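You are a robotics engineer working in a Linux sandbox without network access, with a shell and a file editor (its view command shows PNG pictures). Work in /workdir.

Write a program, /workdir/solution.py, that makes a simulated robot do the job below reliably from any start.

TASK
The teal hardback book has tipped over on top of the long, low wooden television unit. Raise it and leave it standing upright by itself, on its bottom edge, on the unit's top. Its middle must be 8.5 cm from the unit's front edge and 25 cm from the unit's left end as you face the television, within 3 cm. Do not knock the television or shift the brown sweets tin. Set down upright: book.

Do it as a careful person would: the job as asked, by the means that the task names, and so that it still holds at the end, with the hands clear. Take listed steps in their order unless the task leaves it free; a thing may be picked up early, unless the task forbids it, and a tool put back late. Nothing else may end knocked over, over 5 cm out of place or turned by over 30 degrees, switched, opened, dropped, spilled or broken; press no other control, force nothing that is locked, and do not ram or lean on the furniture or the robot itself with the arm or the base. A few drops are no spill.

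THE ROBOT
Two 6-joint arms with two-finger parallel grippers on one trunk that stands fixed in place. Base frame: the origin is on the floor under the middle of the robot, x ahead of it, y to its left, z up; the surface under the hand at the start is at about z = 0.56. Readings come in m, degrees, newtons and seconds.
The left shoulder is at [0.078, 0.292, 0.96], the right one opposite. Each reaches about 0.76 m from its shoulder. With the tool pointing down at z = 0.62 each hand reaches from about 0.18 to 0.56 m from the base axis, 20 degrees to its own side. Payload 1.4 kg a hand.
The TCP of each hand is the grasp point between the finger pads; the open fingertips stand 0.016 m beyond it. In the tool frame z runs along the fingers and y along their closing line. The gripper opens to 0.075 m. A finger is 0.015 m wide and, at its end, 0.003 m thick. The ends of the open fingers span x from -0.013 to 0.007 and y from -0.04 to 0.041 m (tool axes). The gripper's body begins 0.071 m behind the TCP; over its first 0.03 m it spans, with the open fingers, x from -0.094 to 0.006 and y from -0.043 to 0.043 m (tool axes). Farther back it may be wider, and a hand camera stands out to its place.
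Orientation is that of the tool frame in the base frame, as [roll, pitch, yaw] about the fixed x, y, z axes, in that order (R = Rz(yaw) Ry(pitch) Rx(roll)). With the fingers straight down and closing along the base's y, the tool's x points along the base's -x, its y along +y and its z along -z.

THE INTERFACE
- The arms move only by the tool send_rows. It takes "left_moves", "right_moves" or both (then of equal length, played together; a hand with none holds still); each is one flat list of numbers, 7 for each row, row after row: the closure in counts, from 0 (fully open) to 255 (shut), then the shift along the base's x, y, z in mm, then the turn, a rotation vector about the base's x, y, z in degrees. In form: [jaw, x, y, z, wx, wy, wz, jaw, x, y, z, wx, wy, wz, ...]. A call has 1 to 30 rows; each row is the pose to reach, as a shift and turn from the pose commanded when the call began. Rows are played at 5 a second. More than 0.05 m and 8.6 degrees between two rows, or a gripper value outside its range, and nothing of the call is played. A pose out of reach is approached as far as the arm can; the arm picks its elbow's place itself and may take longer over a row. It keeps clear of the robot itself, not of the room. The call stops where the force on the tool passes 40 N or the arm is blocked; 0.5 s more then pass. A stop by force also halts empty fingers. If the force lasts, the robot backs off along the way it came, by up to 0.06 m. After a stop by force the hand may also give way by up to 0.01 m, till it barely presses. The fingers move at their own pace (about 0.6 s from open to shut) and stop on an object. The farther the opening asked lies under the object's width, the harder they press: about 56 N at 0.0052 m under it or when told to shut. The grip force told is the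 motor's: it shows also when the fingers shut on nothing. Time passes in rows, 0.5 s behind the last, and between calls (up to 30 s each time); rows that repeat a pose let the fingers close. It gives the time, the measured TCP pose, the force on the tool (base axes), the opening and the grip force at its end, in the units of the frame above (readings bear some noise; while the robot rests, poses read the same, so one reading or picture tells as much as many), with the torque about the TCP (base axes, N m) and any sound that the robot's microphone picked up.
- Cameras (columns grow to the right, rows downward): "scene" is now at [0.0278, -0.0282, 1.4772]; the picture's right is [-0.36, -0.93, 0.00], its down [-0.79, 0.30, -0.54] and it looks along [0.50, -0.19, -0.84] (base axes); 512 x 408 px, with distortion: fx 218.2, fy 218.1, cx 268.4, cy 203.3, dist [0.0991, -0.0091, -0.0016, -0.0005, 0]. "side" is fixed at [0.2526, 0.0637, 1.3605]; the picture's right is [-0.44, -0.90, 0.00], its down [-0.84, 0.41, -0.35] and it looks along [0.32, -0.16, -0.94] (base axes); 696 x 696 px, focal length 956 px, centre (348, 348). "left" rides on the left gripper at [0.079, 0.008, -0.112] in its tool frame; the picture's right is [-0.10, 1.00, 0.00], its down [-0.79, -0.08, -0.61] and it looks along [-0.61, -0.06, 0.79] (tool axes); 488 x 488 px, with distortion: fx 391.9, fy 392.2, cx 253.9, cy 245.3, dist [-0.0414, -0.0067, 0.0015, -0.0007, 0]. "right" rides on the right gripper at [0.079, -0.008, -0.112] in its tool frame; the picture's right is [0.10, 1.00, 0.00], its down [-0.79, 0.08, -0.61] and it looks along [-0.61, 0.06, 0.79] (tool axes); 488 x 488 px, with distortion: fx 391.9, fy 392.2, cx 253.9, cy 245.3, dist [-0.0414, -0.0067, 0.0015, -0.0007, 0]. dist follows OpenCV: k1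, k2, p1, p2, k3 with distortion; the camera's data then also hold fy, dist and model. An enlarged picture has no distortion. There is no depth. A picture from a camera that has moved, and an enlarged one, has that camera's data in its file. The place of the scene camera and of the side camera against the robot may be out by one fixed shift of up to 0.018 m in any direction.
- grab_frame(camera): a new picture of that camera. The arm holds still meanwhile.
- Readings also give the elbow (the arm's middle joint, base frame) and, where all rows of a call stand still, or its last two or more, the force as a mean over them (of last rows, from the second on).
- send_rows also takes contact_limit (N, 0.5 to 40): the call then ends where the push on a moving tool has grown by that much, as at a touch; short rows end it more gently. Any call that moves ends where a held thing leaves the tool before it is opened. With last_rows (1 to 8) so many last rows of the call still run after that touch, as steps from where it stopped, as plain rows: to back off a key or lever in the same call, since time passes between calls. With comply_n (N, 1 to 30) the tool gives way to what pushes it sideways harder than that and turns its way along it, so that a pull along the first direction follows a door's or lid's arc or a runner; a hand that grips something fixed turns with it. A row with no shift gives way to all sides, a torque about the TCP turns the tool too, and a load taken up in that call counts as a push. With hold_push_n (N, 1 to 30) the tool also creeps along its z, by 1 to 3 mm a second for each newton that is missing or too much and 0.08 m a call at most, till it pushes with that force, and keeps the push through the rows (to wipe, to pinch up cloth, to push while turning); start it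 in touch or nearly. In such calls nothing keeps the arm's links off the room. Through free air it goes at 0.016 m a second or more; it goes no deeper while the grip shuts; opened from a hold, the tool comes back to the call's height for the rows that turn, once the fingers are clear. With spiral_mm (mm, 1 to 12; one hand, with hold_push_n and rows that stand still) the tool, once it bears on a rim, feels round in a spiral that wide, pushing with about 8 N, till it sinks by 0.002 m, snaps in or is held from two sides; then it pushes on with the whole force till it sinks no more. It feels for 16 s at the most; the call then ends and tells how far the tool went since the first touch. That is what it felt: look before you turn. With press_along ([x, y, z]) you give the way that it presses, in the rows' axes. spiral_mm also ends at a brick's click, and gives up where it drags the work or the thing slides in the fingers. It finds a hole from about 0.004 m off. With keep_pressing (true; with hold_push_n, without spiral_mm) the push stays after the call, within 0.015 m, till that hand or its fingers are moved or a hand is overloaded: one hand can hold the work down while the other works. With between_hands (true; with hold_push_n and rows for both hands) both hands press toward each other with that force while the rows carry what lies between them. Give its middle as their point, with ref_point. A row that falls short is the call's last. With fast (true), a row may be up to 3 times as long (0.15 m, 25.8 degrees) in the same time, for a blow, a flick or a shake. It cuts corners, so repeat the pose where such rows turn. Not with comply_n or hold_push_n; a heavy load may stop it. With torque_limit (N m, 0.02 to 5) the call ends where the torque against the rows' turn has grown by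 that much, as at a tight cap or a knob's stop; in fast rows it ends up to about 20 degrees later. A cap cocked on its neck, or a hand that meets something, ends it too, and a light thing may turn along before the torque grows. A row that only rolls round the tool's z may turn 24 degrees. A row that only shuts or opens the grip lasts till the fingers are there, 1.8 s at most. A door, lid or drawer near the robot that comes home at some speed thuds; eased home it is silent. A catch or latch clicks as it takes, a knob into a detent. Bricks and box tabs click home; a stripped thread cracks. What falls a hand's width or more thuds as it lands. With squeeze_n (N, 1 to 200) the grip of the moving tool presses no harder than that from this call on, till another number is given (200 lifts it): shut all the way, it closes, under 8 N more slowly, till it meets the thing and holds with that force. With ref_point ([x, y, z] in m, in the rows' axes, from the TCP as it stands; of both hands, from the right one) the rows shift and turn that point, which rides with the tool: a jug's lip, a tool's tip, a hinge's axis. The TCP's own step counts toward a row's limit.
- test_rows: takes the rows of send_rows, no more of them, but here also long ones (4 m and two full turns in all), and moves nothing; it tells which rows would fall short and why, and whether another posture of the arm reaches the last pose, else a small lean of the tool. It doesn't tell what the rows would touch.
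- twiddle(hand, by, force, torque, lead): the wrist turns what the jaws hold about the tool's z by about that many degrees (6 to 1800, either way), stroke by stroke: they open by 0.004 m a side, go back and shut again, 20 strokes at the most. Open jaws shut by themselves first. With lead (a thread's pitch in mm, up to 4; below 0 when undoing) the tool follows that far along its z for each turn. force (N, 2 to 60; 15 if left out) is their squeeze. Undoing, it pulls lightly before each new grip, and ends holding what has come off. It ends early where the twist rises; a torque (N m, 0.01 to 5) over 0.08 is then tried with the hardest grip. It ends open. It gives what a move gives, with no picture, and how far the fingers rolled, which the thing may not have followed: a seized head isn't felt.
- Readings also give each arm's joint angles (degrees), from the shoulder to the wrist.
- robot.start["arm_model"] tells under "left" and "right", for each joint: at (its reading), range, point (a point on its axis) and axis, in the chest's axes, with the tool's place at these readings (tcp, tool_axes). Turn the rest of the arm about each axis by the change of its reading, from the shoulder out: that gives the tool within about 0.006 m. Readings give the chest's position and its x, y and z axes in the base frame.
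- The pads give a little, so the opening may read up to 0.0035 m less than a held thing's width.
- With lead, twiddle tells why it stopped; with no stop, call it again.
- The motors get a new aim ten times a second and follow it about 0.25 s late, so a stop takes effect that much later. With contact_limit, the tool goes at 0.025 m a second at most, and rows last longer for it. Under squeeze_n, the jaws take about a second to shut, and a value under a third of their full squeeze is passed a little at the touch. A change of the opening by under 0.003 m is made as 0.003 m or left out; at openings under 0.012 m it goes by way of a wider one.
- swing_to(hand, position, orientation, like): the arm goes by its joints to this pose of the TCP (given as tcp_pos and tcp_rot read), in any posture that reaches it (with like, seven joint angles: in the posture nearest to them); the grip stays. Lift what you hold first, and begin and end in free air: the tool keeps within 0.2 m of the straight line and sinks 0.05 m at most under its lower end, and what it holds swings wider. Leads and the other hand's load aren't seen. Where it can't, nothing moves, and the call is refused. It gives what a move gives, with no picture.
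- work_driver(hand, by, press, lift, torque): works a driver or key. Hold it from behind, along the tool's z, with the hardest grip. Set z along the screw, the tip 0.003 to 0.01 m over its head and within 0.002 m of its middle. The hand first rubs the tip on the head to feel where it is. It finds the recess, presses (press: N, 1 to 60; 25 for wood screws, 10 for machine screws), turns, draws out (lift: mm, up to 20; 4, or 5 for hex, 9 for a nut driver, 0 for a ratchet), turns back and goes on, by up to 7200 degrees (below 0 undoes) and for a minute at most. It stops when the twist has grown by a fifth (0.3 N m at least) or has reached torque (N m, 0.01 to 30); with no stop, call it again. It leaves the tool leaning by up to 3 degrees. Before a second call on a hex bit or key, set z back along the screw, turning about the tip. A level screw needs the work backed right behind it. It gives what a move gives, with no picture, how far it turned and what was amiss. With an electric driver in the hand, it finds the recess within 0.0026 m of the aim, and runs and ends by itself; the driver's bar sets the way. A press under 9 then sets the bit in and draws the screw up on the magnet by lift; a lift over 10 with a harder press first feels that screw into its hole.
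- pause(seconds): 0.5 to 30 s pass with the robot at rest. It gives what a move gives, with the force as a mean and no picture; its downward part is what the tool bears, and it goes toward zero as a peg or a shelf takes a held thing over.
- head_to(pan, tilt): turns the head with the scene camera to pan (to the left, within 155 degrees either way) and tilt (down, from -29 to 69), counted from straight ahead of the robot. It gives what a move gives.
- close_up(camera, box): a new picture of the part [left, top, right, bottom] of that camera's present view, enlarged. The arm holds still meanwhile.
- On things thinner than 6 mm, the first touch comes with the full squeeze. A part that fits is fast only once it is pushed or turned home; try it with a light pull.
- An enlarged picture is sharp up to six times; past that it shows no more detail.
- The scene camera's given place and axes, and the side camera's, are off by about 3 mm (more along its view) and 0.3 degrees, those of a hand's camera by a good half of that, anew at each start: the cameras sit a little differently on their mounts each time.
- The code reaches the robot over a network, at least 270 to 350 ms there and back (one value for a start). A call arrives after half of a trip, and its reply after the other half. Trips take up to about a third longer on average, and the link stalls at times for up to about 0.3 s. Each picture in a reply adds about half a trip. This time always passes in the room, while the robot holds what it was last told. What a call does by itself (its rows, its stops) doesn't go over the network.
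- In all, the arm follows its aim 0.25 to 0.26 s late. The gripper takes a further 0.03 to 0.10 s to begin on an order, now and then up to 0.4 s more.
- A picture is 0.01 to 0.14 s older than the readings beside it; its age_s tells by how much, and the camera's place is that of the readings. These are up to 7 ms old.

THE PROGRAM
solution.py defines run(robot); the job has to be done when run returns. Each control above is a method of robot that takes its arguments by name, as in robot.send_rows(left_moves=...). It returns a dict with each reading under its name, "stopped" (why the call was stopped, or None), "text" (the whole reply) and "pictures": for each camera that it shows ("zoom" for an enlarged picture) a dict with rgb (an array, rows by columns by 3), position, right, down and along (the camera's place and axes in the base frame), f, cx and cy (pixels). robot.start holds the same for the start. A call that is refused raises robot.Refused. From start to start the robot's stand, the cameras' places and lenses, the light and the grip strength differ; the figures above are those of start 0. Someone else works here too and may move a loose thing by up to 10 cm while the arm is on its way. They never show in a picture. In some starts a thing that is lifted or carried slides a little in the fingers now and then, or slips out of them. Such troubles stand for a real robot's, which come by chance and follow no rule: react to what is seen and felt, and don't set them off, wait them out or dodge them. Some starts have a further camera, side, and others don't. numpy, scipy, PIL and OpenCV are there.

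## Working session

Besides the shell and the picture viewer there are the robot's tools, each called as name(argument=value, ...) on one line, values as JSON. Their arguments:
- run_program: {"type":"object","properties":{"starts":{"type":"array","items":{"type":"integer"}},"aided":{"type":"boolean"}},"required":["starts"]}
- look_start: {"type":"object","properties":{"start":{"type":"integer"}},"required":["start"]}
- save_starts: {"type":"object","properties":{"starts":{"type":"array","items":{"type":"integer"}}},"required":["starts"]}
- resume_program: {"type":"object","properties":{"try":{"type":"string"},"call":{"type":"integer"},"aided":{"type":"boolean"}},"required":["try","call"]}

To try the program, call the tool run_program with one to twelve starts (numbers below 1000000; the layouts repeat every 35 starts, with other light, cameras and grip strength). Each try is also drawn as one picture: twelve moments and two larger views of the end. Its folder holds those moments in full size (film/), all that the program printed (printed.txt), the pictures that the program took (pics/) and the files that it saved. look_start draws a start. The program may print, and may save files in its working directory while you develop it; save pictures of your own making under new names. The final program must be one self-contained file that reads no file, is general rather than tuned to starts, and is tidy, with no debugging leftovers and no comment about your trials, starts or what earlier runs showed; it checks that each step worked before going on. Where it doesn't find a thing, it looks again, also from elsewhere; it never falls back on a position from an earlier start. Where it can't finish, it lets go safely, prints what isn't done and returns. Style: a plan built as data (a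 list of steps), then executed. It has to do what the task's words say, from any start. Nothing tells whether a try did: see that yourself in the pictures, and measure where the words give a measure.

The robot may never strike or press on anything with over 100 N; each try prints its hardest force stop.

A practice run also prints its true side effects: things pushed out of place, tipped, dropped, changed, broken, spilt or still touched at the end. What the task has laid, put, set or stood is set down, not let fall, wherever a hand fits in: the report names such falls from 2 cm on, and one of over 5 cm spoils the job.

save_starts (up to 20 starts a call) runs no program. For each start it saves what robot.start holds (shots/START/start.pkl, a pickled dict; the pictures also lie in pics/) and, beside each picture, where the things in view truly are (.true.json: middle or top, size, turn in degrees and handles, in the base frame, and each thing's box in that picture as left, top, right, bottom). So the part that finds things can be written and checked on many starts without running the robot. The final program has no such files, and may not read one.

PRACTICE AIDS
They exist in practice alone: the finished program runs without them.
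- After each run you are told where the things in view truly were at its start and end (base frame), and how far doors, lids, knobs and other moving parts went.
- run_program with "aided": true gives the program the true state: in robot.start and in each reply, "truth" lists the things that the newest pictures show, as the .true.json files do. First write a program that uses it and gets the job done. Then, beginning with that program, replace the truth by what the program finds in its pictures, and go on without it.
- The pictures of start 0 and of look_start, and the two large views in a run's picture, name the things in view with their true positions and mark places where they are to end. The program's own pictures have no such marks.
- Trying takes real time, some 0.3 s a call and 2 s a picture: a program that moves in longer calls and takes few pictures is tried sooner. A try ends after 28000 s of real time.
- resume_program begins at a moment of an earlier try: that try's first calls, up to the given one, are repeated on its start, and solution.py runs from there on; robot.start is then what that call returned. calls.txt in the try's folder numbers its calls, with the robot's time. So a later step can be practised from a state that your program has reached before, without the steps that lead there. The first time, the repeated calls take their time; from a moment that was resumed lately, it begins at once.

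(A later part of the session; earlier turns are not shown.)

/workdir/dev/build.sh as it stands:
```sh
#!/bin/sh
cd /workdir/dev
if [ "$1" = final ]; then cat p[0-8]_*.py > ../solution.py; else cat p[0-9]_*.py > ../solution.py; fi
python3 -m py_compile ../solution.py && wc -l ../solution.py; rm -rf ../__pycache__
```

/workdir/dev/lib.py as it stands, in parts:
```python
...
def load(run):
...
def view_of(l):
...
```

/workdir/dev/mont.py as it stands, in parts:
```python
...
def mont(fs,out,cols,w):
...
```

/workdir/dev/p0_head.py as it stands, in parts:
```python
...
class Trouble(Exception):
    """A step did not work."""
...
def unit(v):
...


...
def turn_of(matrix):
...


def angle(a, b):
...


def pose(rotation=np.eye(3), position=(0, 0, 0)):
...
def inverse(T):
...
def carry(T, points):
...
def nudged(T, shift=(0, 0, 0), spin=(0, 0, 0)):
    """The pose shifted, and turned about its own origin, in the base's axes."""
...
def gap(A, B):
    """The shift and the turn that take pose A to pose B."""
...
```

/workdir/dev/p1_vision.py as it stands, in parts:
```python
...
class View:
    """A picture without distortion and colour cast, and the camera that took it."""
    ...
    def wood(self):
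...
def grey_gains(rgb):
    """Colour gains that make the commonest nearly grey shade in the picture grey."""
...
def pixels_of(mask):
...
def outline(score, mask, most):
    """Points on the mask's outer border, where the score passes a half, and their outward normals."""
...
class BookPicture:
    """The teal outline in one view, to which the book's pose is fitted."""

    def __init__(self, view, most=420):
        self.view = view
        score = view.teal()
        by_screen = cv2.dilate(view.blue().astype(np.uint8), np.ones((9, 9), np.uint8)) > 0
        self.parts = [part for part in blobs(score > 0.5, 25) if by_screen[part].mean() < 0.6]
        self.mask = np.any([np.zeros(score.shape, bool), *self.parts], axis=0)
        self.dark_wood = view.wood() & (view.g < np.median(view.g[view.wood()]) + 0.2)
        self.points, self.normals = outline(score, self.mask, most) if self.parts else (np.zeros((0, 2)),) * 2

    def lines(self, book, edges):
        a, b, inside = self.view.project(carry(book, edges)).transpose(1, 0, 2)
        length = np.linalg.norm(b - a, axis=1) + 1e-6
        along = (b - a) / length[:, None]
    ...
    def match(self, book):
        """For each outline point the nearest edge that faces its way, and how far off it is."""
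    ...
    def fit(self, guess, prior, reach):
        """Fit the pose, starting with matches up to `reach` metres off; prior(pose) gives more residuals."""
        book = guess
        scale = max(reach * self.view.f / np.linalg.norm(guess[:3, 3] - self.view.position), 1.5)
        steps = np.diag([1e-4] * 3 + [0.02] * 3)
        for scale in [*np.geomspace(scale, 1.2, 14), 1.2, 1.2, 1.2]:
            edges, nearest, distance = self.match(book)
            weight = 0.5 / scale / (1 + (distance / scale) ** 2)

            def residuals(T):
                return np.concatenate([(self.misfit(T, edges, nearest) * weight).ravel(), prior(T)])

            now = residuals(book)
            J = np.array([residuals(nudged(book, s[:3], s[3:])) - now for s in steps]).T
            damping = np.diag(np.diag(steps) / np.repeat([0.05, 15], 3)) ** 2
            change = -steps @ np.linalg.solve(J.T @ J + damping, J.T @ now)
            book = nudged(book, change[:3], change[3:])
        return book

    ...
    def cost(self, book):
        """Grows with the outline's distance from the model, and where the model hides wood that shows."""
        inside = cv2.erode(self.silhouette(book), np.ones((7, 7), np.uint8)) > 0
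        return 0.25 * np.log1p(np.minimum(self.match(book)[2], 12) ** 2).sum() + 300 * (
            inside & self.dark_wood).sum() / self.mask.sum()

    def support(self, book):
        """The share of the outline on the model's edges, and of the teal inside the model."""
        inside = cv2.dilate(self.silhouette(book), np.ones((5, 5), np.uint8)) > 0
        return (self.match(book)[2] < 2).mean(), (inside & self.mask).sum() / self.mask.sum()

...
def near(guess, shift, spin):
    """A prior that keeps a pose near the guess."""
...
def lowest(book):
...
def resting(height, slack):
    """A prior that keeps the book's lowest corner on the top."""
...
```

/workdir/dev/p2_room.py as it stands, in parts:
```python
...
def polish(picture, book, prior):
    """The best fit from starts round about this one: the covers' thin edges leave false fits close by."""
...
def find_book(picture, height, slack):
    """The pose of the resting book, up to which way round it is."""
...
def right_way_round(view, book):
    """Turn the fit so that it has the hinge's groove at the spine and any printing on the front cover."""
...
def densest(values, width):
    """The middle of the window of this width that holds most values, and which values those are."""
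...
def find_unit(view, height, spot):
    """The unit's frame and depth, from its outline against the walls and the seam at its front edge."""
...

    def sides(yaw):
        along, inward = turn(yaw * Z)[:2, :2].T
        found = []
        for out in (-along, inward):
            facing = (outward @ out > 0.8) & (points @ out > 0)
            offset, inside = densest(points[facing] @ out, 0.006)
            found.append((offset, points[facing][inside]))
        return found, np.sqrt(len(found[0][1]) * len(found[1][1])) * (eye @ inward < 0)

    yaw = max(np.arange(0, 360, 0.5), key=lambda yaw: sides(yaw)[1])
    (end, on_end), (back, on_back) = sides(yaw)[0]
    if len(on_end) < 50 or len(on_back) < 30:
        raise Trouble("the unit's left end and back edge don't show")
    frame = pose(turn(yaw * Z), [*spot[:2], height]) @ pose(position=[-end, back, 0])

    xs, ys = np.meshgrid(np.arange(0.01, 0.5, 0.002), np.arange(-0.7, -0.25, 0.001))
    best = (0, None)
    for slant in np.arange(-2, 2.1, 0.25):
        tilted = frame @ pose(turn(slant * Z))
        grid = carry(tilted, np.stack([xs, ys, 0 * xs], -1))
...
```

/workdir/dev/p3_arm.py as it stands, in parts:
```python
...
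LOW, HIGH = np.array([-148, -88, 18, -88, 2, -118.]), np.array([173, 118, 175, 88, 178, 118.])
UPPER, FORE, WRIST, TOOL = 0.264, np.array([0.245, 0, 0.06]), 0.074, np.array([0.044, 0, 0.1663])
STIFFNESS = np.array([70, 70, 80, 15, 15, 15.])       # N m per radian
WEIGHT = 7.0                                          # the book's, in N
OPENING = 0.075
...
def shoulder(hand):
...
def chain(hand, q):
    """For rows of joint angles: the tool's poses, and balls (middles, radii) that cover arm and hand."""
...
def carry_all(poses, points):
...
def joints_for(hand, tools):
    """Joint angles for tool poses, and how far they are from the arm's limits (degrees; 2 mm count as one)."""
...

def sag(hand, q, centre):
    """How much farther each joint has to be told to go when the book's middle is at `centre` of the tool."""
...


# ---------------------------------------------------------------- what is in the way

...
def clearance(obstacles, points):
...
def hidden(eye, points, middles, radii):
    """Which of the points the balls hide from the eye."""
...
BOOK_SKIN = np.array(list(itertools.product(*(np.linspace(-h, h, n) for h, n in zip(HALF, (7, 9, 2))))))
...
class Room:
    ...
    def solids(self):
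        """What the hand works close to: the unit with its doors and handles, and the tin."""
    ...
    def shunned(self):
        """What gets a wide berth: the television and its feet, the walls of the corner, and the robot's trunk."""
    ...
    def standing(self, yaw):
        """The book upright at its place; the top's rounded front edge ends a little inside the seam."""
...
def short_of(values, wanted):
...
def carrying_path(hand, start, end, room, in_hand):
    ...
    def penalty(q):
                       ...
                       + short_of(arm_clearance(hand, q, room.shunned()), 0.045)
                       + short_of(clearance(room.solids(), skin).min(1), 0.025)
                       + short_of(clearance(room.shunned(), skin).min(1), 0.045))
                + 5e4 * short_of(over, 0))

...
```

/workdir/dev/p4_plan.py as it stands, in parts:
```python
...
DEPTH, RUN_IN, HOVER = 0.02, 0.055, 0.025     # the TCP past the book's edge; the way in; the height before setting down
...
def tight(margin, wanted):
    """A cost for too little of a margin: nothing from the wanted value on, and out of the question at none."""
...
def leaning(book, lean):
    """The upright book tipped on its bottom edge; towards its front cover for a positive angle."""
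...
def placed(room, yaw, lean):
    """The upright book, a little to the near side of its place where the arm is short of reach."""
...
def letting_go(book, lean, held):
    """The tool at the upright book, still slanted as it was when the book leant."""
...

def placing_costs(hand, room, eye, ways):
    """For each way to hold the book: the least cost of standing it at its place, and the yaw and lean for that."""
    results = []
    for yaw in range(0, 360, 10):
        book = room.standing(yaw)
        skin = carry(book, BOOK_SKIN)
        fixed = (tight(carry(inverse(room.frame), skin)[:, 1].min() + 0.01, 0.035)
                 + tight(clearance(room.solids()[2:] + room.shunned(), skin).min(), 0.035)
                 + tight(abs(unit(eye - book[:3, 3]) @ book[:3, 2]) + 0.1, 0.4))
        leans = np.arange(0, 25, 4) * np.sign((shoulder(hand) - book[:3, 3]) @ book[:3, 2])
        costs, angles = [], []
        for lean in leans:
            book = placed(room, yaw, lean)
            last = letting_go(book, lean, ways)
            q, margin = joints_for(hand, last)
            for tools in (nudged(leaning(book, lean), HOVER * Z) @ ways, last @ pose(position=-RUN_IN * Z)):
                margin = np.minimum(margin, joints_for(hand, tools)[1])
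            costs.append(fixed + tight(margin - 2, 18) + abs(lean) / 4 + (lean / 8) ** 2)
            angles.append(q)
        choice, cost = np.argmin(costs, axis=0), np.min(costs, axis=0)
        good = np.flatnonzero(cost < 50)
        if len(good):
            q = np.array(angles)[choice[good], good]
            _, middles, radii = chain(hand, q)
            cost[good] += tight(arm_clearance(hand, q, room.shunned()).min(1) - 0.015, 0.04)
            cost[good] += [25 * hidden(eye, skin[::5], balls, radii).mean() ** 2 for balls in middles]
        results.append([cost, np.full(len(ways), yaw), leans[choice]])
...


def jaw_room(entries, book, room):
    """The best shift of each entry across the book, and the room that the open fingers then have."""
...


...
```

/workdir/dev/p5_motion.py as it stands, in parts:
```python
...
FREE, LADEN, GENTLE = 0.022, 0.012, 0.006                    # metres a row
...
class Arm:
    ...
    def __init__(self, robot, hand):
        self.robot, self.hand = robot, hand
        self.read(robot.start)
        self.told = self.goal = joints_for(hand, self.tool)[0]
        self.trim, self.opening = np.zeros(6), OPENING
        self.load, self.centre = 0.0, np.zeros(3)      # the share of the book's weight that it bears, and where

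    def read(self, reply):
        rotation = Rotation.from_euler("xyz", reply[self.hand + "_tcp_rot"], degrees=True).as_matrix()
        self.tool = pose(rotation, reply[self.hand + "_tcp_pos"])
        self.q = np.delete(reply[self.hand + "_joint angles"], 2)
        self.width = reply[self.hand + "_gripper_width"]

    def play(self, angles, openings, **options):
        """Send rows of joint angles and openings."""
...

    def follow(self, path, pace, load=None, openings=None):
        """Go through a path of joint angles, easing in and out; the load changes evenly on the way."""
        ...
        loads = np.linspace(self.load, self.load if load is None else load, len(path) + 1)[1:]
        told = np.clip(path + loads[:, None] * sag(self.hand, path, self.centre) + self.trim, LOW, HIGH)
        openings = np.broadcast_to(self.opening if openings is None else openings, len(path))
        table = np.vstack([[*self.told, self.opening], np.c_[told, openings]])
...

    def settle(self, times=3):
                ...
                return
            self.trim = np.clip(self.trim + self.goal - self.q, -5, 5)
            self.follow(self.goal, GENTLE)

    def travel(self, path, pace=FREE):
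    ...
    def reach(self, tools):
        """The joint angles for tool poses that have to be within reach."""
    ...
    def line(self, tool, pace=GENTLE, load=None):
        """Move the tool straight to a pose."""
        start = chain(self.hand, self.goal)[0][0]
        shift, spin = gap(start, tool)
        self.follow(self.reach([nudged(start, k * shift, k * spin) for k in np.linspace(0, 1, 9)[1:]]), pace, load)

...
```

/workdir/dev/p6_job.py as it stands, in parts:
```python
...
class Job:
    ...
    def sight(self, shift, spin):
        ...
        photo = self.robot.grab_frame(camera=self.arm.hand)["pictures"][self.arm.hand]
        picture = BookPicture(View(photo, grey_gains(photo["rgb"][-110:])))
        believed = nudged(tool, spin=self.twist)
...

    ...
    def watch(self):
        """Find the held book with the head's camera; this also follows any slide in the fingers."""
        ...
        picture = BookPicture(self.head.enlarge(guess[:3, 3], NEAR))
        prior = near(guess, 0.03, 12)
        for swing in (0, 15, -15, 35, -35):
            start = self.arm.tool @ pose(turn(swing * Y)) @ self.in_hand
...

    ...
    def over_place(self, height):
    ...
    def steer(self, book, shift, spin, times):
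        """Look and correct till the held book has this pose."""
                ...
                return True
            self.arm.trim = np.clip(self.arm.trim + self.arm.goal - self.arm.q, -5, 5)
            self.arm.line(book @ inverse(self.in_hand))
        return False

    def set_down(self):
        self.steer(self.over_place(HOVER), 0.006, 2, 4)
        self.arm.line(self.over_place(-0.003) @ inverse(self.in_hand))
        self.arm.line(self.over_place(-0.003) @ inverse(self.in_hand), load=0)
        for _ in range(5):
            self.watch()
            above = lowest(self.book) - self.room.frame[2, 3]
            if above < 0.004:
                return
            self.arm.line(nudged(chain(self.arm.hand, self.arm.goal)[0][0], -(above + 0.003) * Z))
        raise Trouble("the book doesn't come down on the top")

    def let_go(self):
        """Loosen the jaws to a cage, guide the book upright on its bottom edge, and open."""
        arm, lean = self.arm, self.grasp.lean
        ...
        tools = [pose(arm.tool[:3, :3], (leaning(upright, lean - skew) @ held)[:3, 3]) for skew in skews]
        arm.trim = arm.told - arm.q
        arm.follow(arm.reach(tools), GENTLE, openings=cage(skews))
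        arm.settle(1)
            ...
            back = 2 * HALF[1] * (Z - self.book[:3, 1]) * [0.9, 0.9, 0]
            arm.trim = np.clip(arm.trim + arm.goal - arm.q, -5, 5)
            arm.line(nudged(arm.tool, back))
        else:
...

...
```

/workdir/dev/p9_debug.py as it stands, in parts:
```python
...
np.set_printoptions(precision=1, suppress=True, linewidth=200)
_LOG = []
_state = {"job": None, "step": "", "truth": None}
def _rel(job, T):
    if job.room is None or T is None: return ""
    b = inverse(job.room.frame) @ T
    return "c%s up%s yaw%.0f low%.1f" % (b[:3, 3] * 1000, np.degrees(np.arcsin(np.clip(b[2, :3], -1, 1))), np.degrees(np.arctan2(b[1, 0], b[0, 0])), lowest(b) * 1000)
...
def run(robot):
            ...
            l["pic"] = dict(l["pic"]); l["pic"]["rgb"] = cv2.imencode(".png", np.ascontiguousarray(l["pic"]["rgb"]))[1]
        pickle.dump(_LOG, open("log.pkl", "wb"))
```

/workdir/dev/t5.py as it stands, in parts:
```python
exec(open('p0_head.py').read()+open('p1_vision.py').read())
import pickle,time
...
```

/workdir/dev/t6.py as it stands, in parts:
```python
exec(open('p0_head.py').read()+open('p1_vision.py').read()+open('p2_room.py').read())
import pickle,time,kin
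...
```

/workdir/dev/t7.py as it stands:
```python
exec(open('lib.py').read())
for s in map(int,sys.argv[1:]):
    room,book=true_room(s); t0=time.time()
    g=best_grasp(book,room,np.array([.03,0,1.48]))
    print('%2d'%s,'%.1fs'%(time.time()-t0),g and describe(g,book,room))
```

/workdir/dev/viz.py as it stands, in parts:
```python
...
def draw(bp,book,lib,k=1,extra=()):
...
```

```bash
cd /workdir/dev; python3 - <<'E'
p=open('p3_arm.py').read()
p=p.replace('''STIFFNESS = np.array([70, 70, 80, 15, 15, 15.])       # N m per radian
''','''GIVE = np.array([0.72, 0.8, 0.88, 5.6, 6, 5.7])       # degrees per N m by which the motors yield
FLEX = np.array([0, 0.25, 0.3, 0, 0, 0])              # and by which the joints yield beyond their readings
FRICTION = np.array([0.1, 0.6, 0.4, 0.3, 0.25, 0.25])  # degrees by which a moving joint trails
''')
i=p.index('def sag('); j=p.index('# ---------------------------------------------------------------- what is in the way')
p=p[:i]+'''def torques(hand, q, centre):
    """What each joint has to bear of the book's weight when its middle is at `centre` of the tool."""
    height = lambda angles: carry_all(chain(hand, angles)[0], centre[None])[:, 0, 2]
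    return WEIGHT * np.stack([height(q + 0.1 * joint) - height(q) for joint in np.eye(6)], 1) / np.radians(0.1)


'''+p[j:]
p=p.replace('''                       + short_of(clearance(room.solids(), skin).min(1), 0.025)
                       + short_of(clearance(room.shunned(), skin).min(1), 0.045))''','''                       + short_of(clearance(room.solids(), skin).min(1), 0.025)
                       + short_of(clearance(room.solids()[2:] + room.shunned(), skin).min(1), 0.042))''')
open('p3_arm.py','w').write(p)

p=open('p5_motion.py').read()
i=p.index('        self.robot, self.hand = robot, hand'); j=p.index('    def play(')
p=p[:i]+'''        self.robot, self.hand = robot, hand
        self.load, self.centre = 0.0, np.zeros(3)      # the share of the book's weight that it bears, and where
        self.read(robot.start)
        self.told = self.goal = self.q
        self.trim, self.opening = np.zeros(6), OPENING

    def read(self, reply):
        q = np.delete(reply[self.hand + "_joint angles"], 2)
        self.q = q - self.load * FLEX * torques(self.hand, q, self.centre)[0]
        self.tool = chain(self.hand, self.q)[0][0]
        self.width = reply[self.hand + "_gripper_width"]

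'''+p[j:]
p=p.replace('''        told = np.clip(path + loads[:, None] * sag(self.hand, path, self.centre) + self.trim, LOW, HIGH)
''','''        sag = loads[:, None] * (GIVE + FLEX) * torques(self.hand, path, self.centre)
        lead = FRICTION * np.clip(np.diff(np.vstack([self.q, path]), axis=0) / 0.1, -1, 1)
        told = np.clip(path + sag + lead + self.trim, LOW, HIGH)
''')
p=p.replace('''            self.trim = np.clip(self.trim + self.goal - self.q, -5, 5)
            self.follow(self.goal, GENTLE)
''','''            self.learn()
            self.follow(self.goal, GENTLE)

    def learn(self):
        self.trim = np.clip(self.trim + 0.8 * (self.goal - self.q), -4, 4)
''').replace('''        start = chain(self.hand, self.goal)[0][0]
        shift, spin = gap(start, tool)
        self.follow(self.reach([nudged(start, k * shift, k * spin) for k''','''        shift, spin = gap(self.tool, tool)
        self.follow(self.reach([nudged(self.tool, k * shift, k * spin) for k''')
open('p5_motion.py','w').write(p)

p=open('p4_plan.py').read()
i=p.index('def placing_costs('); j=p.index('def jaw_room(')
p=p[:i]+'''def placing_costs(hand, room, eye, ways):
    """For each way to hold the book: the least cost of standing it at its place, and the yaw and lean for that."""
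    best = np.tile([np.inf, 0, 0], (len(ways), 1))
    for yaw, lean in itertools.product(range(0, 360, 10), range(0, 25, 4)):
        book = room.standing(yaw)
        lean *= np.sign((shoulder(hand) - book[:3, 3]) @ book[:3, 2])
        book = placed(room, yaw, lean)
        hovering, last = nudged(leaning(book, lean), HOVER * Z), letting_go(book, lean, ways)
        skin = carry(book, BOOK_SKIN)
        q, margin = joints_for(hand, hovering @ ways)
        for tools in (last, last @ pose(position=-RUN_IN * Z)):
            margin = np.minimum(margin, joints_for(hand, tools)[1])
        cost = (tight(margin - 2, 13) + abs(lean) / 4 + (lean / 7) ** 2
                + tight(carry(inverse(room.frame), skin)[:, 1].min() + 0.01, 0.035)
                + tight(clearance(room.solids()[2:] + room.shunned(), skin).min(), 0.035)
                + tight(abs(unit(eye - book[:3, 3]) @ book[:3, 2]), 0.45))
        for i in np.flatnonzero(cost < np.minimum(best[:, 0], 70)):
            _, middles, radii = chain(hand, q[i])
            cost[i] += tight(clearance(room.shunned(), middles[0]) - radii - 0.015, 0.04).max()
            cost[i] += 25 * hidden(eye, carry(hovering, BOOK_SKIN[::5]), middles[0], radii).mean() ** 2
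            if cost[i] < best[i, 0]:
                best[i] = cost[i], yaw, lean
    return best.T


'''+p[j:]
open('p4_plan.py','w').write(p)

p=open('p6_job.py').read()
p=p.replace('''            self.arm.trim = np.clip(self.arm.trim + self.arm.goal - self.arm.q, -5, 5)
''','''            self.arm.learn()
''').replace('''            arm.trim = np.clip(arm.trim + arm.goal - arm.q, -5, 5)
''','''            arm.learn()
''').replace('''        arm.trim = arm.told - arm.q
''','')
p=p.replace('''        prior = near(guess, 0.03, 12)
''','''        prior = near(guess, 0.015, 8)
''')
i=p.index('    def set_down('); j=p.index('    def let_go(')
p=p[:i]+'''    def set_down(self):
        """Lower the book onto its bottom edge and hand its weight over to the top."""
        arm = self.arm
        self.steer(self.over_place(HOVER), 0.006, 2, 4)
        arm.line(self.over_place(0) @ inverse(self.in_hand))
        arm.trim = np.zeros(6)
        for sink in (0.003, 0.015, 0.03):
            arm.line(self.over_place(-sink) @ inverse(self.in_hand), load=0)
            self.watch()
            if lowest(self.book) < self.room.frame[2, 3] + 0.005:
                return
        raise Trouble("the book doesn't come down on the top")

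'''+p[j:]
open('p6_job.py','w').write(p)
E
python3 t7.py 0 1 3 5 8 12 14 18 21 23 24 28 29 32 33 | cut -c1-250; ./build.sh
```

```text
 0 8.7s l x -50 slant  20 way  1 skew -20   5 shift  0 room 12 pick 27 yaw  40 lean  4 place 15 cost 30.8
 1 7.3s l x -40 slant  30 way  1 skew -15  -0 shift -2 room 11 pick 25 yaw  30 lean  0 place 22 cost 20.2
 3 5.3s r x -40 slant -20 way  1 skew -25  10 shift -2 room 10 pick 15 yaw  10 lean  0 place 49 cost 28.9
 5 8.9s l x -30 slant  10 way  1 skew -25   0 shift -2 room  9 pick 26 yaw  30 lean 20 place 11 cost 52.0
 8 8.6s l x -40 slant  10 way  1 skew -25   0 shift  0 room 11 pick 26 yaw  40 lean 12 place 12 cost 42.7
12 9.1s l x -30 slant   0 way  1 skew -30   5 shift -2 room  9 pick 26 yaw  30 lean 24 place 10 cost 64.7
14 8.9s l x -30 slant   5 way  1 skew -25   0 shift -2 room 10 pick 27 yaw  30 lean 20 place 14 cost 47.4
18 8.6s l x -40 slant  10 way  1 skew -25   0 shift  0 room 11 pick 28 yaw  30 lean 16 place 13 cost 41.1
21 9.5s l x -40 slant   5 way  1 skew -30  -0 shift -2 room  9 pick 26 yaw  40 lean 16 place 11 cost 53.4
23 9.5s l x -50 slant   5 way  1 skew -30  -0 shift -2 room  9 pick 23 yaw  40 lean 16 place  9 cost 57.0
24 4.4s l x -40 slant  30 way  1 skew -10  -0 shift -6 room 11 pick 17 yaw  10 lean  0 place 40 cost 11.1
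28 9.4s l x -50 slant   5 way  1 skew -30  -0 shift -2 room  9 pick 27 yaw  30 lean 24 place 13 cost 61.7
29 8.9s l x -30 slant   0 way  1 skew -30   0 shift -2 room 10 pick 27 yaw  30 lean 24 place 15 cost 57.5
32 9.3s l x -30 slant   0 way  1 skew -30   0 shift -2 room 10 pick 27 yaw  30 lean 24 place 15 cost 58.9
33 9.2s l x -30 slant   0 way  1 skew -30   0 shift -2 room 10 pick 26 yaw  30 lean 24 place 13 cost 59.6
1223 ../solution.py
```

```bash
cd /workdir/dev; python3 - <<'E'
p=open('p9_debug.py').read()
p=p.replace('print(','_say(').replace('_LOG = []','''_LOG = []
_TRACE = []
_print = print
def _say(*a): _TRACE.append(" ".join(map(str, a)))
def print(*a): _print(*a); _say("PRINT", *a)''').replace('_print_say','_print').replace('def _say(*a): _print','def print(*a): _print')
p=p.replace('''        pickle.dump(_LOG, open("log.pkl", "wb"))''','''        pickle.dump(_LOG, open("log.pkl", "wb")); open("trace.txt", "w").write("\\n".join(_TRACE) + "\\n")''')
open('p9_debug.py','w').write(p)
E
sed -n 4,14p p9_debug.py; ./build.sh
```

```text
import pickle, time, warnings
warnings.simplefilter("ignore")
np.set_printoptions(precision=1, suppress=True, linewidth=200)
_LOG = []
_TRACE = []
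_print = print
def _say(*a): _TRACE.append(" ".join(map(str, a)))
def print(*a): _print(*a); _say("PRINT", *a)
_state = {"job": None, "step": "", "truth": None}
def _rel(job, T):
    if job.room is None or T is None: return ""
1227 ../solution.py
```

run_program(starts=[12,3,24,0,2,4,5,6], aided=true)

```text
start 12: the program ran to its end; ended at 107 s after 35 calls; force stops 0; side effects: books book5 is still touched; picture: runs/010_start12/film.png
truly, at the start (base frame, m): book middle [0.652, -0.041, 0.6], turned 38.0 degrees; television middle [0.261, -0.492, 0.8], turned -142.0 degrees; television cord middle [0.583, -0.427, 0.592]; television plug middle [0.739, -0.371, 0.78], turned -142.0 degrees
truly, at the end (base frame, m): book middle [0.506, -0.066, 0.706], turned 168.0 degrees; sweets tin middle [0.746, -0.024, 0.577], turned 128.0 degrees; television plug middle [0.739, -0.371, 0.78], turned -142.0 degrees
truly, parts that move: toy cupboard left door turns from 0 (shut) to 100 (open) degrees: 0 at the start, 0 to 0 on the way, 0 at the end; toy cupboard right door turns from 0 (shut) to 100 (open) degrees: 0 at the start, 0 to 0 on the way, 0 at the end
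Could not set the book down: the book doesn't show in the hand.

start 3: the program ran to its end; ended at 123 s after 43 calls; force stops 0; side effects: none; picture: runs/010_start3/film.png
truly, at the start (base frame, m): book middle [0.439, -0.394, 0.6], turned 0.0 degrees; television plug middle [0.302, -0.706, 0.78], turned 180.0 degrees; sweets tin middle [0.523, -0.439, 0.577], turned 90.0 degrees; television cord middle [0.145, -0.654, 0.592]
truly, at the end (base frame, m): book middle [0.339, -0.372, 0.677], turned 120.0 degrees
truly, parts that move: toy cupboard left door turns from 0 (shut) to 100 (open) degrees: 0 at the start, 0 to 0 on the way, 0 at the end; toy cupboard right door turns from 0 (shut) to 100 (open) degrees: 0 at the start, 0 to 0 on the way, 0 at the end
The book stands upright, 1.0 cm from its place.

start 24: the program ran to its end; ended at 124 s after 46 calls; force stops 0; side effects: none; picture: runs/010_start24/film.png
truly, at the start (base frame, m): book middle [0.416, 0.481, 0.6], turned 95.0 degrees; television middle [0.577, -0.093, 0.8], turned -85.0 degrees; sweets tin middle [0.453, 0.569, 0.577], turned -175.0 degrees; television plug middle [0.739, 0.372, 0.78], turned -85.0 degrees; television cord middle [0.7, 0.211, 0.592]
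truly, at the end (base frame, m): book middle [0.4, 0.398, 0.677], turned -154.0 degrees; television rack top top [0.397, 0.494, 0.56], turned -85.0 degrees
truly, parts that move: toy cupboard left door turns from 0 (shut) to 100 (open) degrees: 0 at the start, 0 to 0 on the way, 0 at the end; toy cupboard right door turns from 0 (shut) to 100 (open) degrees: 0 at the start, 0 to 0 on the way, 0 at the end
The book stands upright, 0.8 cm from its place.

start 0: the program ran to its end; ended at 121 s after 39 calls; force stops 0; side effects: none; picture: runs/010_start0/film.png
truly, at the start (base frame, m): book middle [0.597, -0.013, 0.6], turned 39.0 degrees; television middle [0.217, -0.473, 0.8], turned -140.0 degrees; sweets tin middle [0.69, 0.006, 0.577], turned 130.0 degrees; television cord middle [0.537, -0.401, 0.592]
truly, at the end (base frame, m): book middle [0.451, -0.092, 0.677], turned 159.0 degrees; television rack top top [0.597, 0.009, 0.56], turned -140.0 degrees
truly, parts that move: toy cupboard left door turns from 0 (shut) to 100 (open) degrees: 0 at the start, 0 to 0 on the way, 0 at the end; toy cupboard right door turns from 0 (shut) to 100 (open) degrees: 0 at the start, 0 to 0 on the way, 0 at the end
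The book stands upright, 0.3 cm from its place.

start 2: the program ran to its end; ended at 130 s after 42 calls; force stops 0; side effects: none; picture: runs/010_start2/film.png
truly, at the start (base frame, m): book middle [0.624, 0.006, 0.6], turned 41.0 degrees; television middle [0.254, -0.462, 0.8], turned -139.0 degrees; television cord middle [0.573, -0.383, 0.592]; sweets tin middle [0.717, 0.028, 0.577], turned 131.0 degrees; toy cupboard right door middle [0.386, -0.041, 0.332], turned to 0.0 degrees (shut 0.0, open 100.0)
truly, at the end (base frame, m): book middle [0.529, -0.025, 0.677], turned 172.0 degrees
truly, parts that move: toy cupboard right door turns from 0 (shut) to 100 (open) degrees: 0 at the start, 0 to 0 on the way, 0 at the end; toy cupboard left door turns from 0 (shut) to 100 (open) degrees: 0 at the start, 0 to 0 on the way, 0 at the end
The book stands upright, 0.9 cm from its place.

start 4: the program ran to its end; ended at 129 s after 45 calls; force stops 0; side effects: none; picture: runs/010_start4/film.png
truly, at the start (base frame, m): book middle [0.607, 0.07, 0.6], turned 46.0 degrees; television middle [0.286, -0.434, 0.8], turned -133.0 degrees; sweets tin middle [0.697, 0.1, 0.577], turned 137.0 degrees; television cord middle [0.595, -0.322, 0.592]
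truly, at the end (base frame, m): book middle [0.527, 0.031, 0.677], turned 178.0 degrees
truly, parts that move: toy cupboard left door turns from 0 (shut) to 100 (open) degrees: 0 at the start, 0 to 0 on the way, 0 at the end; toy cupboard right door turns from 0 (shut) to 100 (open) degrees: 0 at the start, 0 to 0 on the way, 0 at the end
The book stands upright, 0.7 cm from its place.

start 5: the program ran to its end; ended at 56 s after 16 calls; force stops 0; side effects: none; picture: runs/010_start5/film.png
truly, at the start (base frame, m): book middle [0.643, -0.033, 0.6], turned 43.0 degrees; television middle [0.289, -0.513, 0.8], turned -137.0 degrees; television plug middle [0.755, -0.355, 0.78], turned -137.0 degrees; television cord middle [0.605, -0.423, 0.592]; sweets tin middle [0.735, -0.008, 0.577], turned 133.0 degrees
truly, at the end (base frame, m): book middle [0.649, -0.115, 0.576], turned -142.0 degrees; television rack top top [0.641, -0.01, 0.56], turned -137.0 degrees; sweets tin middle [0.735, -0.008, 0.577], turned 133.0 degrees; toy cupboard left door middle [0.59, 0.082, 0.332], turned to 0.0 degrees (shut 0.0, open 100.0); toy cupboard right door middle [0.406, -0.088, 0.332], turned to 0.0 degrees (shut 0.0, open 100.0)
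truly, parts that move: toy cupboard left door turns from 0 (shut) to 100 (open) degrees: 0 at the start, 0 to 0 on the way, 0 at the end; toy cupboard right door turns from 0 (shut) to 100 (open) degrees: 0 at the start, 0 to 0 on the way, 0 at the end
Could not bring the hand to the book: the hand's camera doesn't see the book where it should be.

start 6: the program ran to its end; ended at 119 s after 42 calls; force stops 0; side effects: none; picture: runs/010_start6/film.png
truly, at the start (base frame, m): book middle [0.574, 0.104, 0.6], turned 51.0 degrees; television middle [0.299, -0.426, 0.8], turned -128.0 degrees; television plug middle [0.735, -0.197, 0.78], turned -128.0 degrees; television cord middle [0.597, -0.288, 0.592]; sweets tin middle [0.661, 0.142, 0.577], turned 142.0 degrees
truly, at the end (base frame, m): book middle [0.504, 0.051, 0.677], turned 172.0 degrees; television rack top top [0.569, 0.125, 0.56], turned -128.0 degrees
truly, parts that move: toy cupboard left door turns from 0 (shut) to 100 (open) degrees: 0 at the start, 0 to 0 on the way, 0 at the end; toy cupboard right door turns from 0 (shut) to 100 (open) degrees: 0 at the start, 0 to 0 on the way, 0 at the end
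The book stands upright, 0.6 cm from its place.
```

```bash
cd /workdir/dev; grep -E "measure|room|sight|check_un|PRINT|!!" ../runs/010_start0/trace.txt | cut -c1-200; cat ../runs/010_start5/trace.txt | tail -9| cut -c1-230; tail -12 ../runs/010_start12/trace.txt | cut -c1-250; python3 - <<'E'
exec(open('lib.py').read())
import viz
from mont import mont
ims=[]
L=[l for l in load('010_start0') if l['cam']=='zoom']; b=L[0]['fit']; v=view_of(L[1]); F,depth=find_unit(v,lowest(b),b[:3,3])
c=carry(F,[[0,0,0],[.6,0,0],[.6,depth,0],[0,depth,0]]); ims.append(viz.draw(BookPicture(v),None,globals(),extra=list(zip(c,np.roll(c,1,0)))))
ims.append(np.repeat((v.wood()*255).astype(np.uint8)[...,None],3,2))
for run,ns in (('010_start5',(13,14,16)),('010_start12',(35,))):
    for l in load(run):
        if l['n'] in ns: ims.append(viz.draw(BookPicture(view_of(l)),l.get('fit'),globals()))
mont(ims,'m1.png',3,512)
E
```

```text
   #10 measure c[ 88.5 112.3  41.7] up[-18.7   0.4 -71.3] yaw-0 low0.0 sup[0.98, 1.0] TRUE [0.597, -0.013, 0.6] yaw39.0 tilt90 z[0.56, 0.641]
   room [598.7 127.7 556.3] depth 0.423 tv [319.4 196.2] tin [-94.  110.5  34.  193.5]
   #13 check_unmoved c[ 88.5 112.3  41.7] up[-18.7   0.4 -71.3] yaw-0 low0.0 sup[0.97, 1.0] TRUE [0.597, -0.013, 0.6] yaw39.0 tilt90 z[0.56, 0.641] tin [0.69, 0.006, 0.577]
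   #14 sight shift[-12.3   1.9   3.7] twist[-0.5  2.4  1.6] sup[0.83, 1.0]
   #16 sight shift[-7.7  1.3  2.5] twist[-0.9  2.3  1.9] sup[0.65, 0.61]
   #18 check_unmoved c[ 88.5 112.3  41.7] up[-18.7   0.4 -71.3] yaw-0 low0.0 sup[0.99, 1.0] TRUE [0.597, -0.013, 0.6] yaw39.0 tilt90 z[0.56, 0.641] tin [0.69, 0.006, 0.577]
   #39 measure c[249.3  81.6 115.7] up[-0.1 89.5  0.5] yaw30 low-2.2 sup[0.95, 1.0] TRUE [0.451, -0.092, 0.677] yaw159.0 tilt0 z[0.56, 0.795]
PRINT The book stands upright, 0.3 cm from its place.
* choose a grasp (call 10)
   grasp left at[-50.   97.5   0. ] slant10 way1 skew[-25.  -0.   5.] shift0 yaw30 lean12 cost49.6
* bring the hand to the book (call 10)
     #12 l q[ 12.1  71.3 108.6 -58.4  58.9  46.6] e[ 0.1 -0.2  0.3 -0.   0.1 -0.1] mm[-0.8 -0.3  0.7] deg0.1 w75.0 load0.0
   #13 check_unmoved c[ 94.8 113.3  40.7] up[-18.4   0.1 -71.6] yaw-0 low0.0 sup[0.97, 1.0] TRUE [0.643, -0.033, 0.6] yaw43.0 tilt90 z[0.56, 0.641] tin [0.735, -0.008, 0.577]
   #14 sight shift[11.1  8.7 -3.8] twist[-0.1 -2.3  0.7] sup[0.86, 0.99]
     #15 l q[  6.4  86.9  81.8 -42.9  53.5  42.9] e[ 0.2 -0.1  0.1 -0.2  0.3  0.3] mm[ 0.5 -1.6  0.8] deg0.2 w75.0 load0.0
   #16 sight shift[11.1  8.7 -3.8] twist[-0.1 -2.3  0.7] sup[0.11, 0.99]
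PRINT Could not bring the hand to the book: the hand's camera doesn't see the book where it should be.
   #27 watch c[184.5 142.7  84.3] up[-26.2  21.1 -55.3] yaw-3 low-6.4 sup[0.91, 1.0] TRUE [0.651, -0.078, 0.651] yaw81.0 tilt69 z[0.56, 0.743] tin [0.746, -0.024, 0.577] held [-37.9 114.3  -9.2] [-1.4 -0.2  1.8]
     #28 l q[ 17.4  73.7  72.9 -23.9  59.6  45.1] e[ 0.   0.7 -0.2  0.6  0.6 -0.8] mm[-1.5  2.3 -8.5] deg1.1 w31.9 load1.0
     #29 l q[ 17.5  73.5  73.3 -24.4  59.5  45.9] e[ 0.1  0.5  0.2  0.1  0.5 -0. ] mm[-2.4  0.8 -6.8] deg0.9 w31.9 load1.0
   #30 watch c[183.1 142.6 112.6] up[-26.6  22.2 -54.1] yaw-3 low19.5 sup[0.89, 1.0] TRUE [0.652, -0.077, 0.68] yaw82.0 tilt67 z[0.586, 0.774] tin [0.746, -0.024, 0.577] held [-34.4 115.4  -4. ] [-0.7  0.2  1.3]
* carry the book over its place (call 30)
     #32 l q[ 32.5  45.4  91.7  19.5  89.4 107.6] e[-0.1  0.6  0.   1.2  0.7 -0.5] mm[-3.8  5.8 -8.4] deg2.0 w31.9 load1.0
   grasp left at[-40.   97.5   0. ] slant10 way1 skew[-25.  -0.   5.] shift0 yaw40 lean24 cost50.0
* set the book down (call 32)
   #33 watch c[283.9  57.2 136.7] up[ -0.6  66.9 -23.1] yaw41 low21.6 sup[0.51, 1.0] TRUE [0.518, -0.072, 0.704] yaw169.0 tilt23 z[0.589, 0.82] tin [0.746, -0.024, 0.577] held [-45.8 115.9  15.7] [-1.4 -0.4  2.2]
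     #34 l q[ 32.3  42.3  97.6  15.6  89.1 107. ] e[ 0.1  0.  -0.2  0.2  0.3  0.1] mm[ 0.5 -0.8  0.7] deg0.2 w31.9 load1.0
   #35 watch c[283.9  57.2 136.7] up[ -0.6  66.9 -23.1] yaw41 low21.6 sup[0.68, 0.9] TRUE [0.506, -0.066, 0.706] yaw168.0 tilt24 z[0.592, 0.82] tin [0.746, -0.024, 0.577] held [-45.8 115.9  15.7] [-1.4 -0.4  2.2]
PRINT Could not set the book down: the book doesn't show in the hand.
```

View /workdir/dev/m1.png

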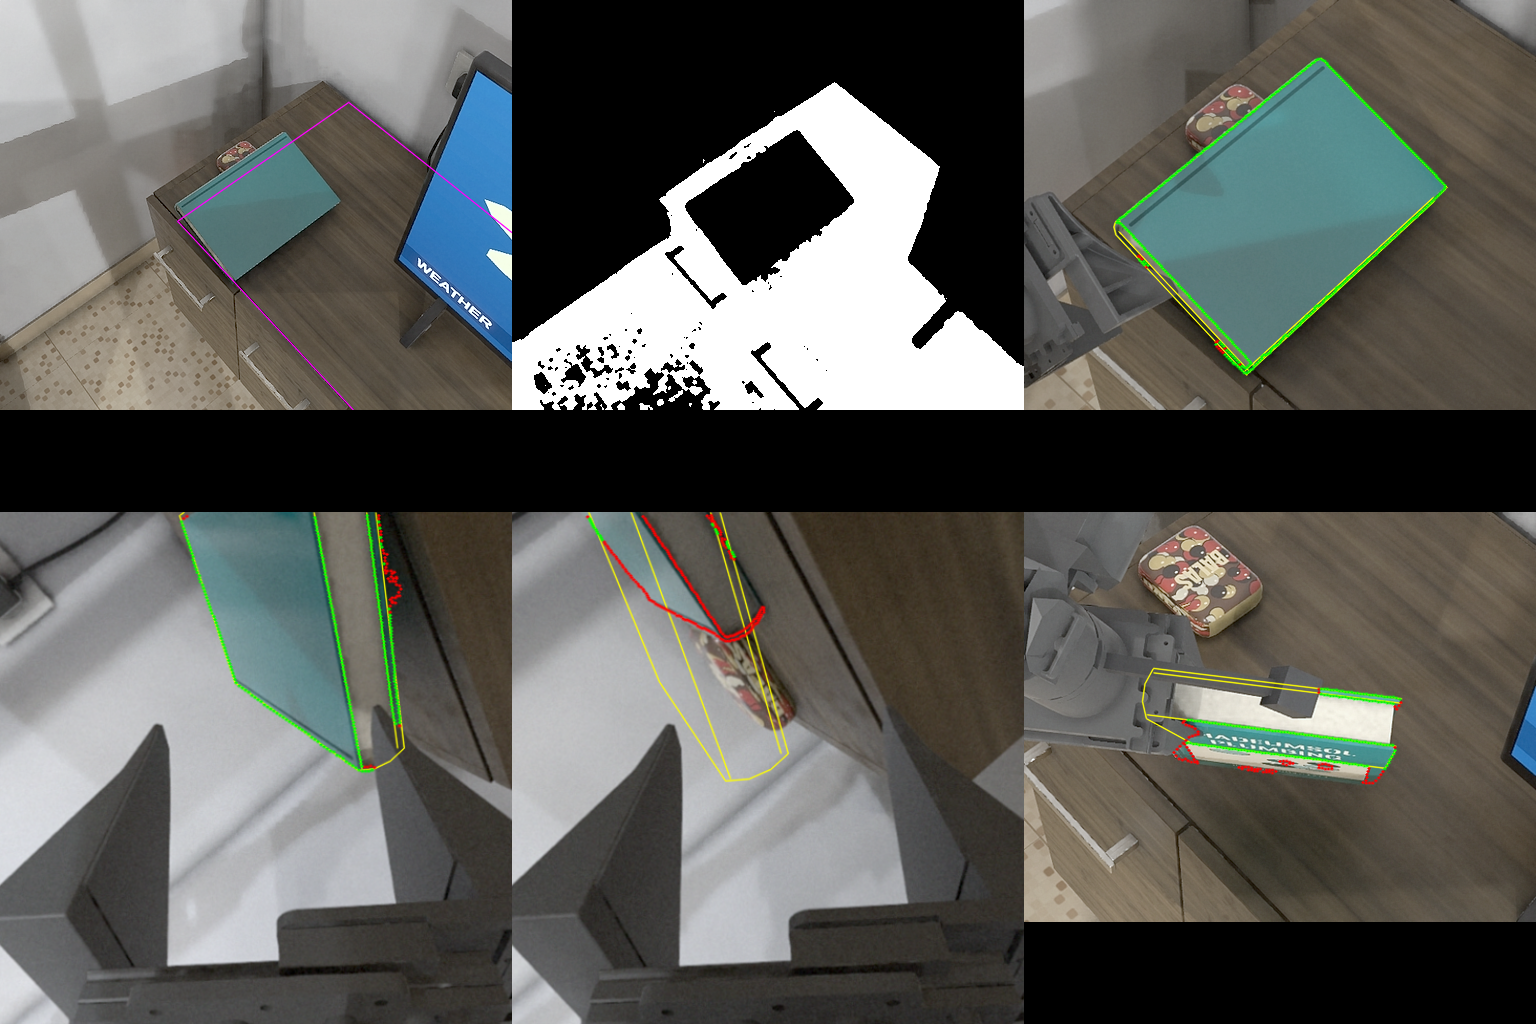

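View /workdir/runs/010_start5/film.png

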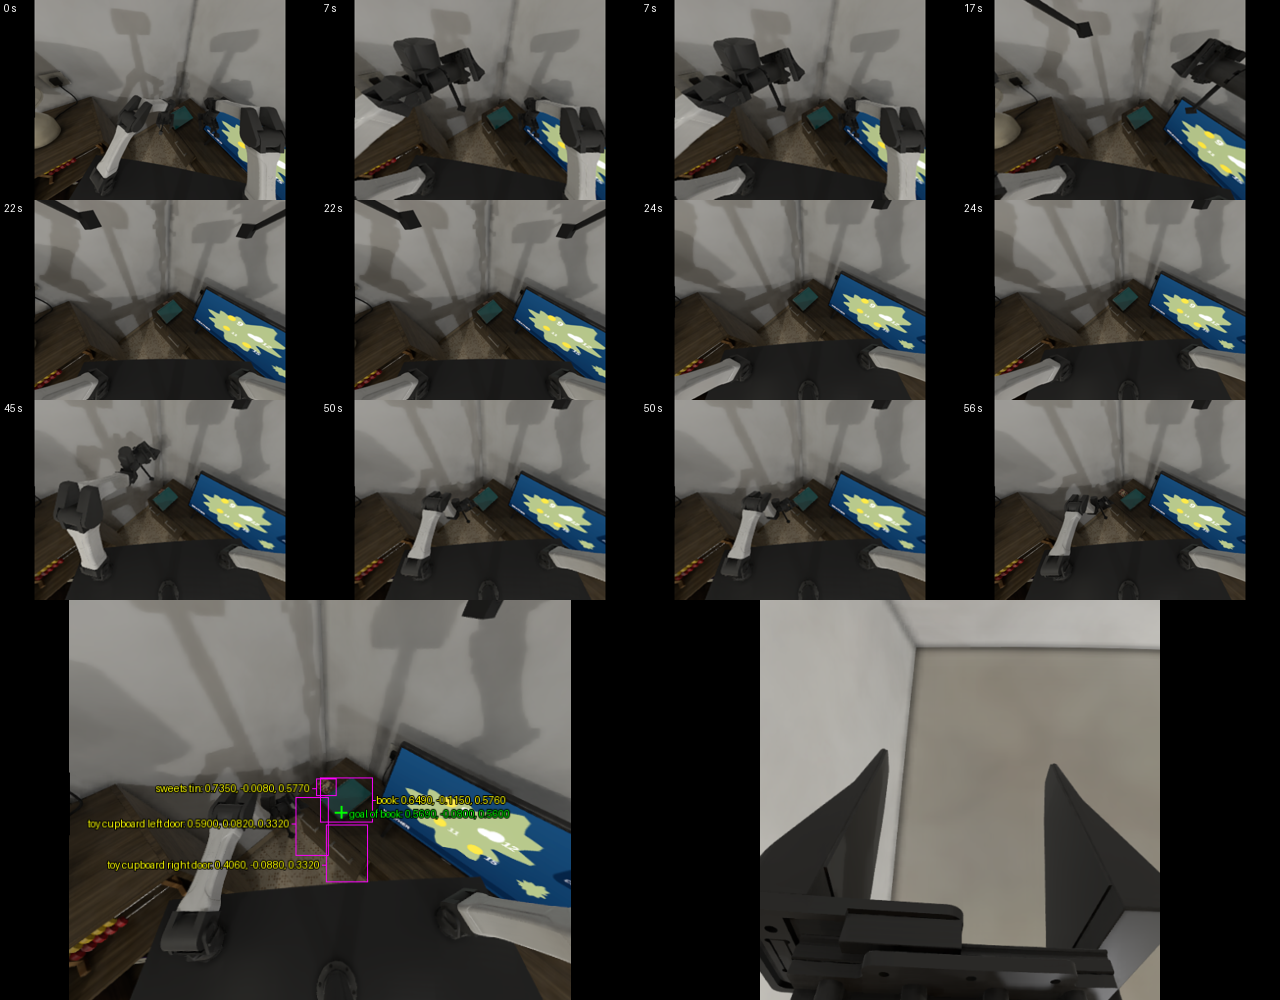

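```bash
cd /workdir/dev; python3 - <<'E'
p=open('p2_room.py').read()
p=p.replace('''        found = []
        for out in (-along, inward):
            facing = (outward @ out > 0.8) & (points @ out > 0)
            offset, inside = densest(points[facing] @ out, 0.006)
            found.append((offset, points[facing][inside]))
        return found, np.sqrt(len(found[0][1]) * len(found[1][1])) * (eye @ inward < 0)
''','''        back, on_back = side(inward, True)
        end, on_end = side(-along, np.abs(points @ inward - back + 0.15) < 0.16)
        return (end, on_end, back, on_back), np.sqrt(len(on_end) * len(on_back)) * (eye @ inward < 0)
''').replace('''    def sides(yaw):
''','''    def side(out, among):
        facing = among & (outward @ out > 0.8) & (points @ out > 0)
        offset, inside = densest(points[facing] @ out, 0.006)
        return offset, points[facing][inside]

    def sides(yaw):
''').replace('''    (end, on_end), (back, on_back) = sides(yaw)[0]
    if len(on_end) < 50 or len(on_back) < 30:
        raise Trouble("the unit's left end and back edge don't show")
''','''    end, on_end, back, on_back = sides(yaw)[0]
    if min(len(on_end), len(on_back)) < 30 or np.linalg.norm(on_end[:, None] - on_back, axis=2).min() > 0.04:
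        raise Trouble("the corner of the unit's left end and back edge doesn't show")
''')
open('p2_room.py','w').write(p)

p=open('p1_vision.py').read()
p=p.replace('''    """The teal outline in one view, to which the book's pose is fitted."""

    def __init__(self, view, most=420):
''','''    """The teal outline in one view, to which the book's pose is fitted.

    Hollows in the outline count by `hollows` only, as printing and fingers make some of them.
    """

    def __init__(self, view, hollows=0.4):
''').replace('''        self.points, self.normals = outline(score, self.mask, most) if self.parts else (np.zeros((0, 2)),) * 2
''','''        if self.parts:
            self.points, self.normals = outline(score, self.mask, 420)
            hull = cv2.convexHull(pixels_of(self.mask).astype(np.int32))
            self.weight = np.array([1 if cv2.pointPolygonTest(hull, point, True) < 2.5 else hollows
                                    for point in self.points.tolist()])
''').replace("weight = 0.5 / scale / (1","weight = 0.5 * self.weight / scale / (1")
p=p.replace('''        return 0.25 * np.log1p(np.minimum(self.match(book)[2], 12) ** 2).sum() + 300 * (
            inside & self.dark_wood).sum() / self.mask.sum()''','''        return (0.25 * self.weight ** 2 @ np.log1p(np.minimum(self.match(book)[2], 12) ** 2)
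                + 300 * (inside & self.dark_wood).sum() / self.mask.sum())''')
p=p.replace("return (self.match(book)[2] < 2).mean(), (inside","return np.average(self.match(book)[2] < 2, weights=self.weight ** 2), (inside")
open('p1_vision.py','w').write(p)
p=open('p6_job.py').read()
p=p.replace('''BookPicture(View(photo, grey_gains(photo["rgb"][-110:])))''','''BookPicture(View(photo, grey_gains(photo["rgb"][-110:])), hollows=1)''')
open('p6_job.py','w').write(p)
E
cat > t11.py <<'E'
exec(open('lib.py').read())
for run in sorted(glob.glob('../runs/01*')):
    run=run.split('/')[-1]; L=[l for l in load(run) if l['cam']=='zoom']
    bp=BookPicture(view_of(L[0])); b=find_book(bp,.56,.012); b=polish(bp,right_way_round(bp.view,b),resting(.56,.012))
    F,depth=find_unit(view_of(L[1]),lowest(b),b[:3,3]); bb=inverse(F)@b
    print(run,bb[:3,3]*1000,turn_of(bb@inverse(BK)),np.round(bp.support(b),2),'%.3f'%depth)
L={l['n']:l for l in load('010_start12')}
ih=inverse(L[30]['tool'])@L[30]['fit']
for n in (33,35):
    l=L[n]; bp=BookPicture(view_of(l)); g=l['tool']@ih; pr=near(g,.015,8); b=polish(bp,bp.fit(g,pr,.03),pr)
    print(n,b[:3,3],angle(b[:3,1],Z),lowest(b),bp.support(b),gap(g,b),l['truth']['book'])
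E
python3 t11.py
```

```text
010_start0 [166.203 112.105  41.428] [-0.141  0.472  0.136] [0.98 1.  ] 0.423
010_start12 [165.972 112.427  42.139] [ 1.113 -0.574 -0.813] [0.97 1.  ] 0.427
010_start2 [165.229 112.048  41.467] [-0.202  0.402 -0.198] [1. 1.] 0.423
010_start24 [165.435 112.811  40.713] [ 0.273 -0.328 -0.276] [0.96 1.  ] 0.425
010_start3 [163.647 111.176  41.763] [ 0.526  0.101 -0.64 ] [0.99 1.  ] 0.424
010_start4 [165.549 111.256  42.152] [-0.653  0.209  0.123] [0.99 1.  ] 0.422
010_start5 [166.401 111.755  40.508] [ 0.037 -0.101 -0.087] [0.97 1.  ] 0.422
010_start6 [165.471 112.397  41.1  ] [ 0.11   0.257 -0.324] [0.99 1.  ] 0.424
33 [ 0.511 -0.057  0.678] 24.37309853739139 0.5629020775421721 (np.float64(0.15534979423868314), np.float64(0.8682476943346509)) (array([-0.003,  0.001, -0.005]), array([-1.025, -1.583,  0.895])) {'name': 'book', 'centre': [0.518, -0.072, 0.704], 'size': [0.032, 0.16, 0.235], 'yaw': 169.0, 'tilt': 23, 'foot_top_z': [0.589, 0.82]}
35 [ 0.518 -0.069  0.694] 23.922334633115025 0.5800208059675789 (np.float64(0.6364927227547036), np.float64(1.0)) (array([ 0.014, -0.017,  0.009]), array([-0.873, -0.17 ,  0.378])) {'name': 'book', 'centre': [0.506, -0.066, 0.706], 'size': [0.032, 0.16, 0.235], 'yaw': 168.0, 'tilt': 24, 'foot_top_z': [0.592, 0.82]}
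```

```bash
cd /workdir/dev; cat > t12.py <<'E'
exec(open('lib.py').read())
import viz
from mont import mont
L={l['n']:l for l in load('010_start12')}
ih=inverse(L[30]['tool'])@L[30]['fit']; ims=[]
for n in (33,35):
    l=L[n]; bp=BookPicture(view_of(l)); g=l['tool']@ih; pr=near(g,.015,8); b0=bp.fit(g,pr,.03); b=polish(bp,b0,pr)
    for T in (g,b): ims.append(viz.draw(bp,T,globals(),k=2)[200:700,100:900])
    print(len(bp.points),(bp.weight==1).sum(),bp.cost(b0),bp.cost(b))
mont(ims,'m1.png',2,800)
E
python3 t12.py
```

```text
363 116 435.6495670230644 435.63110682910815
279 81 55.83590561888456 55.781816516904634
```

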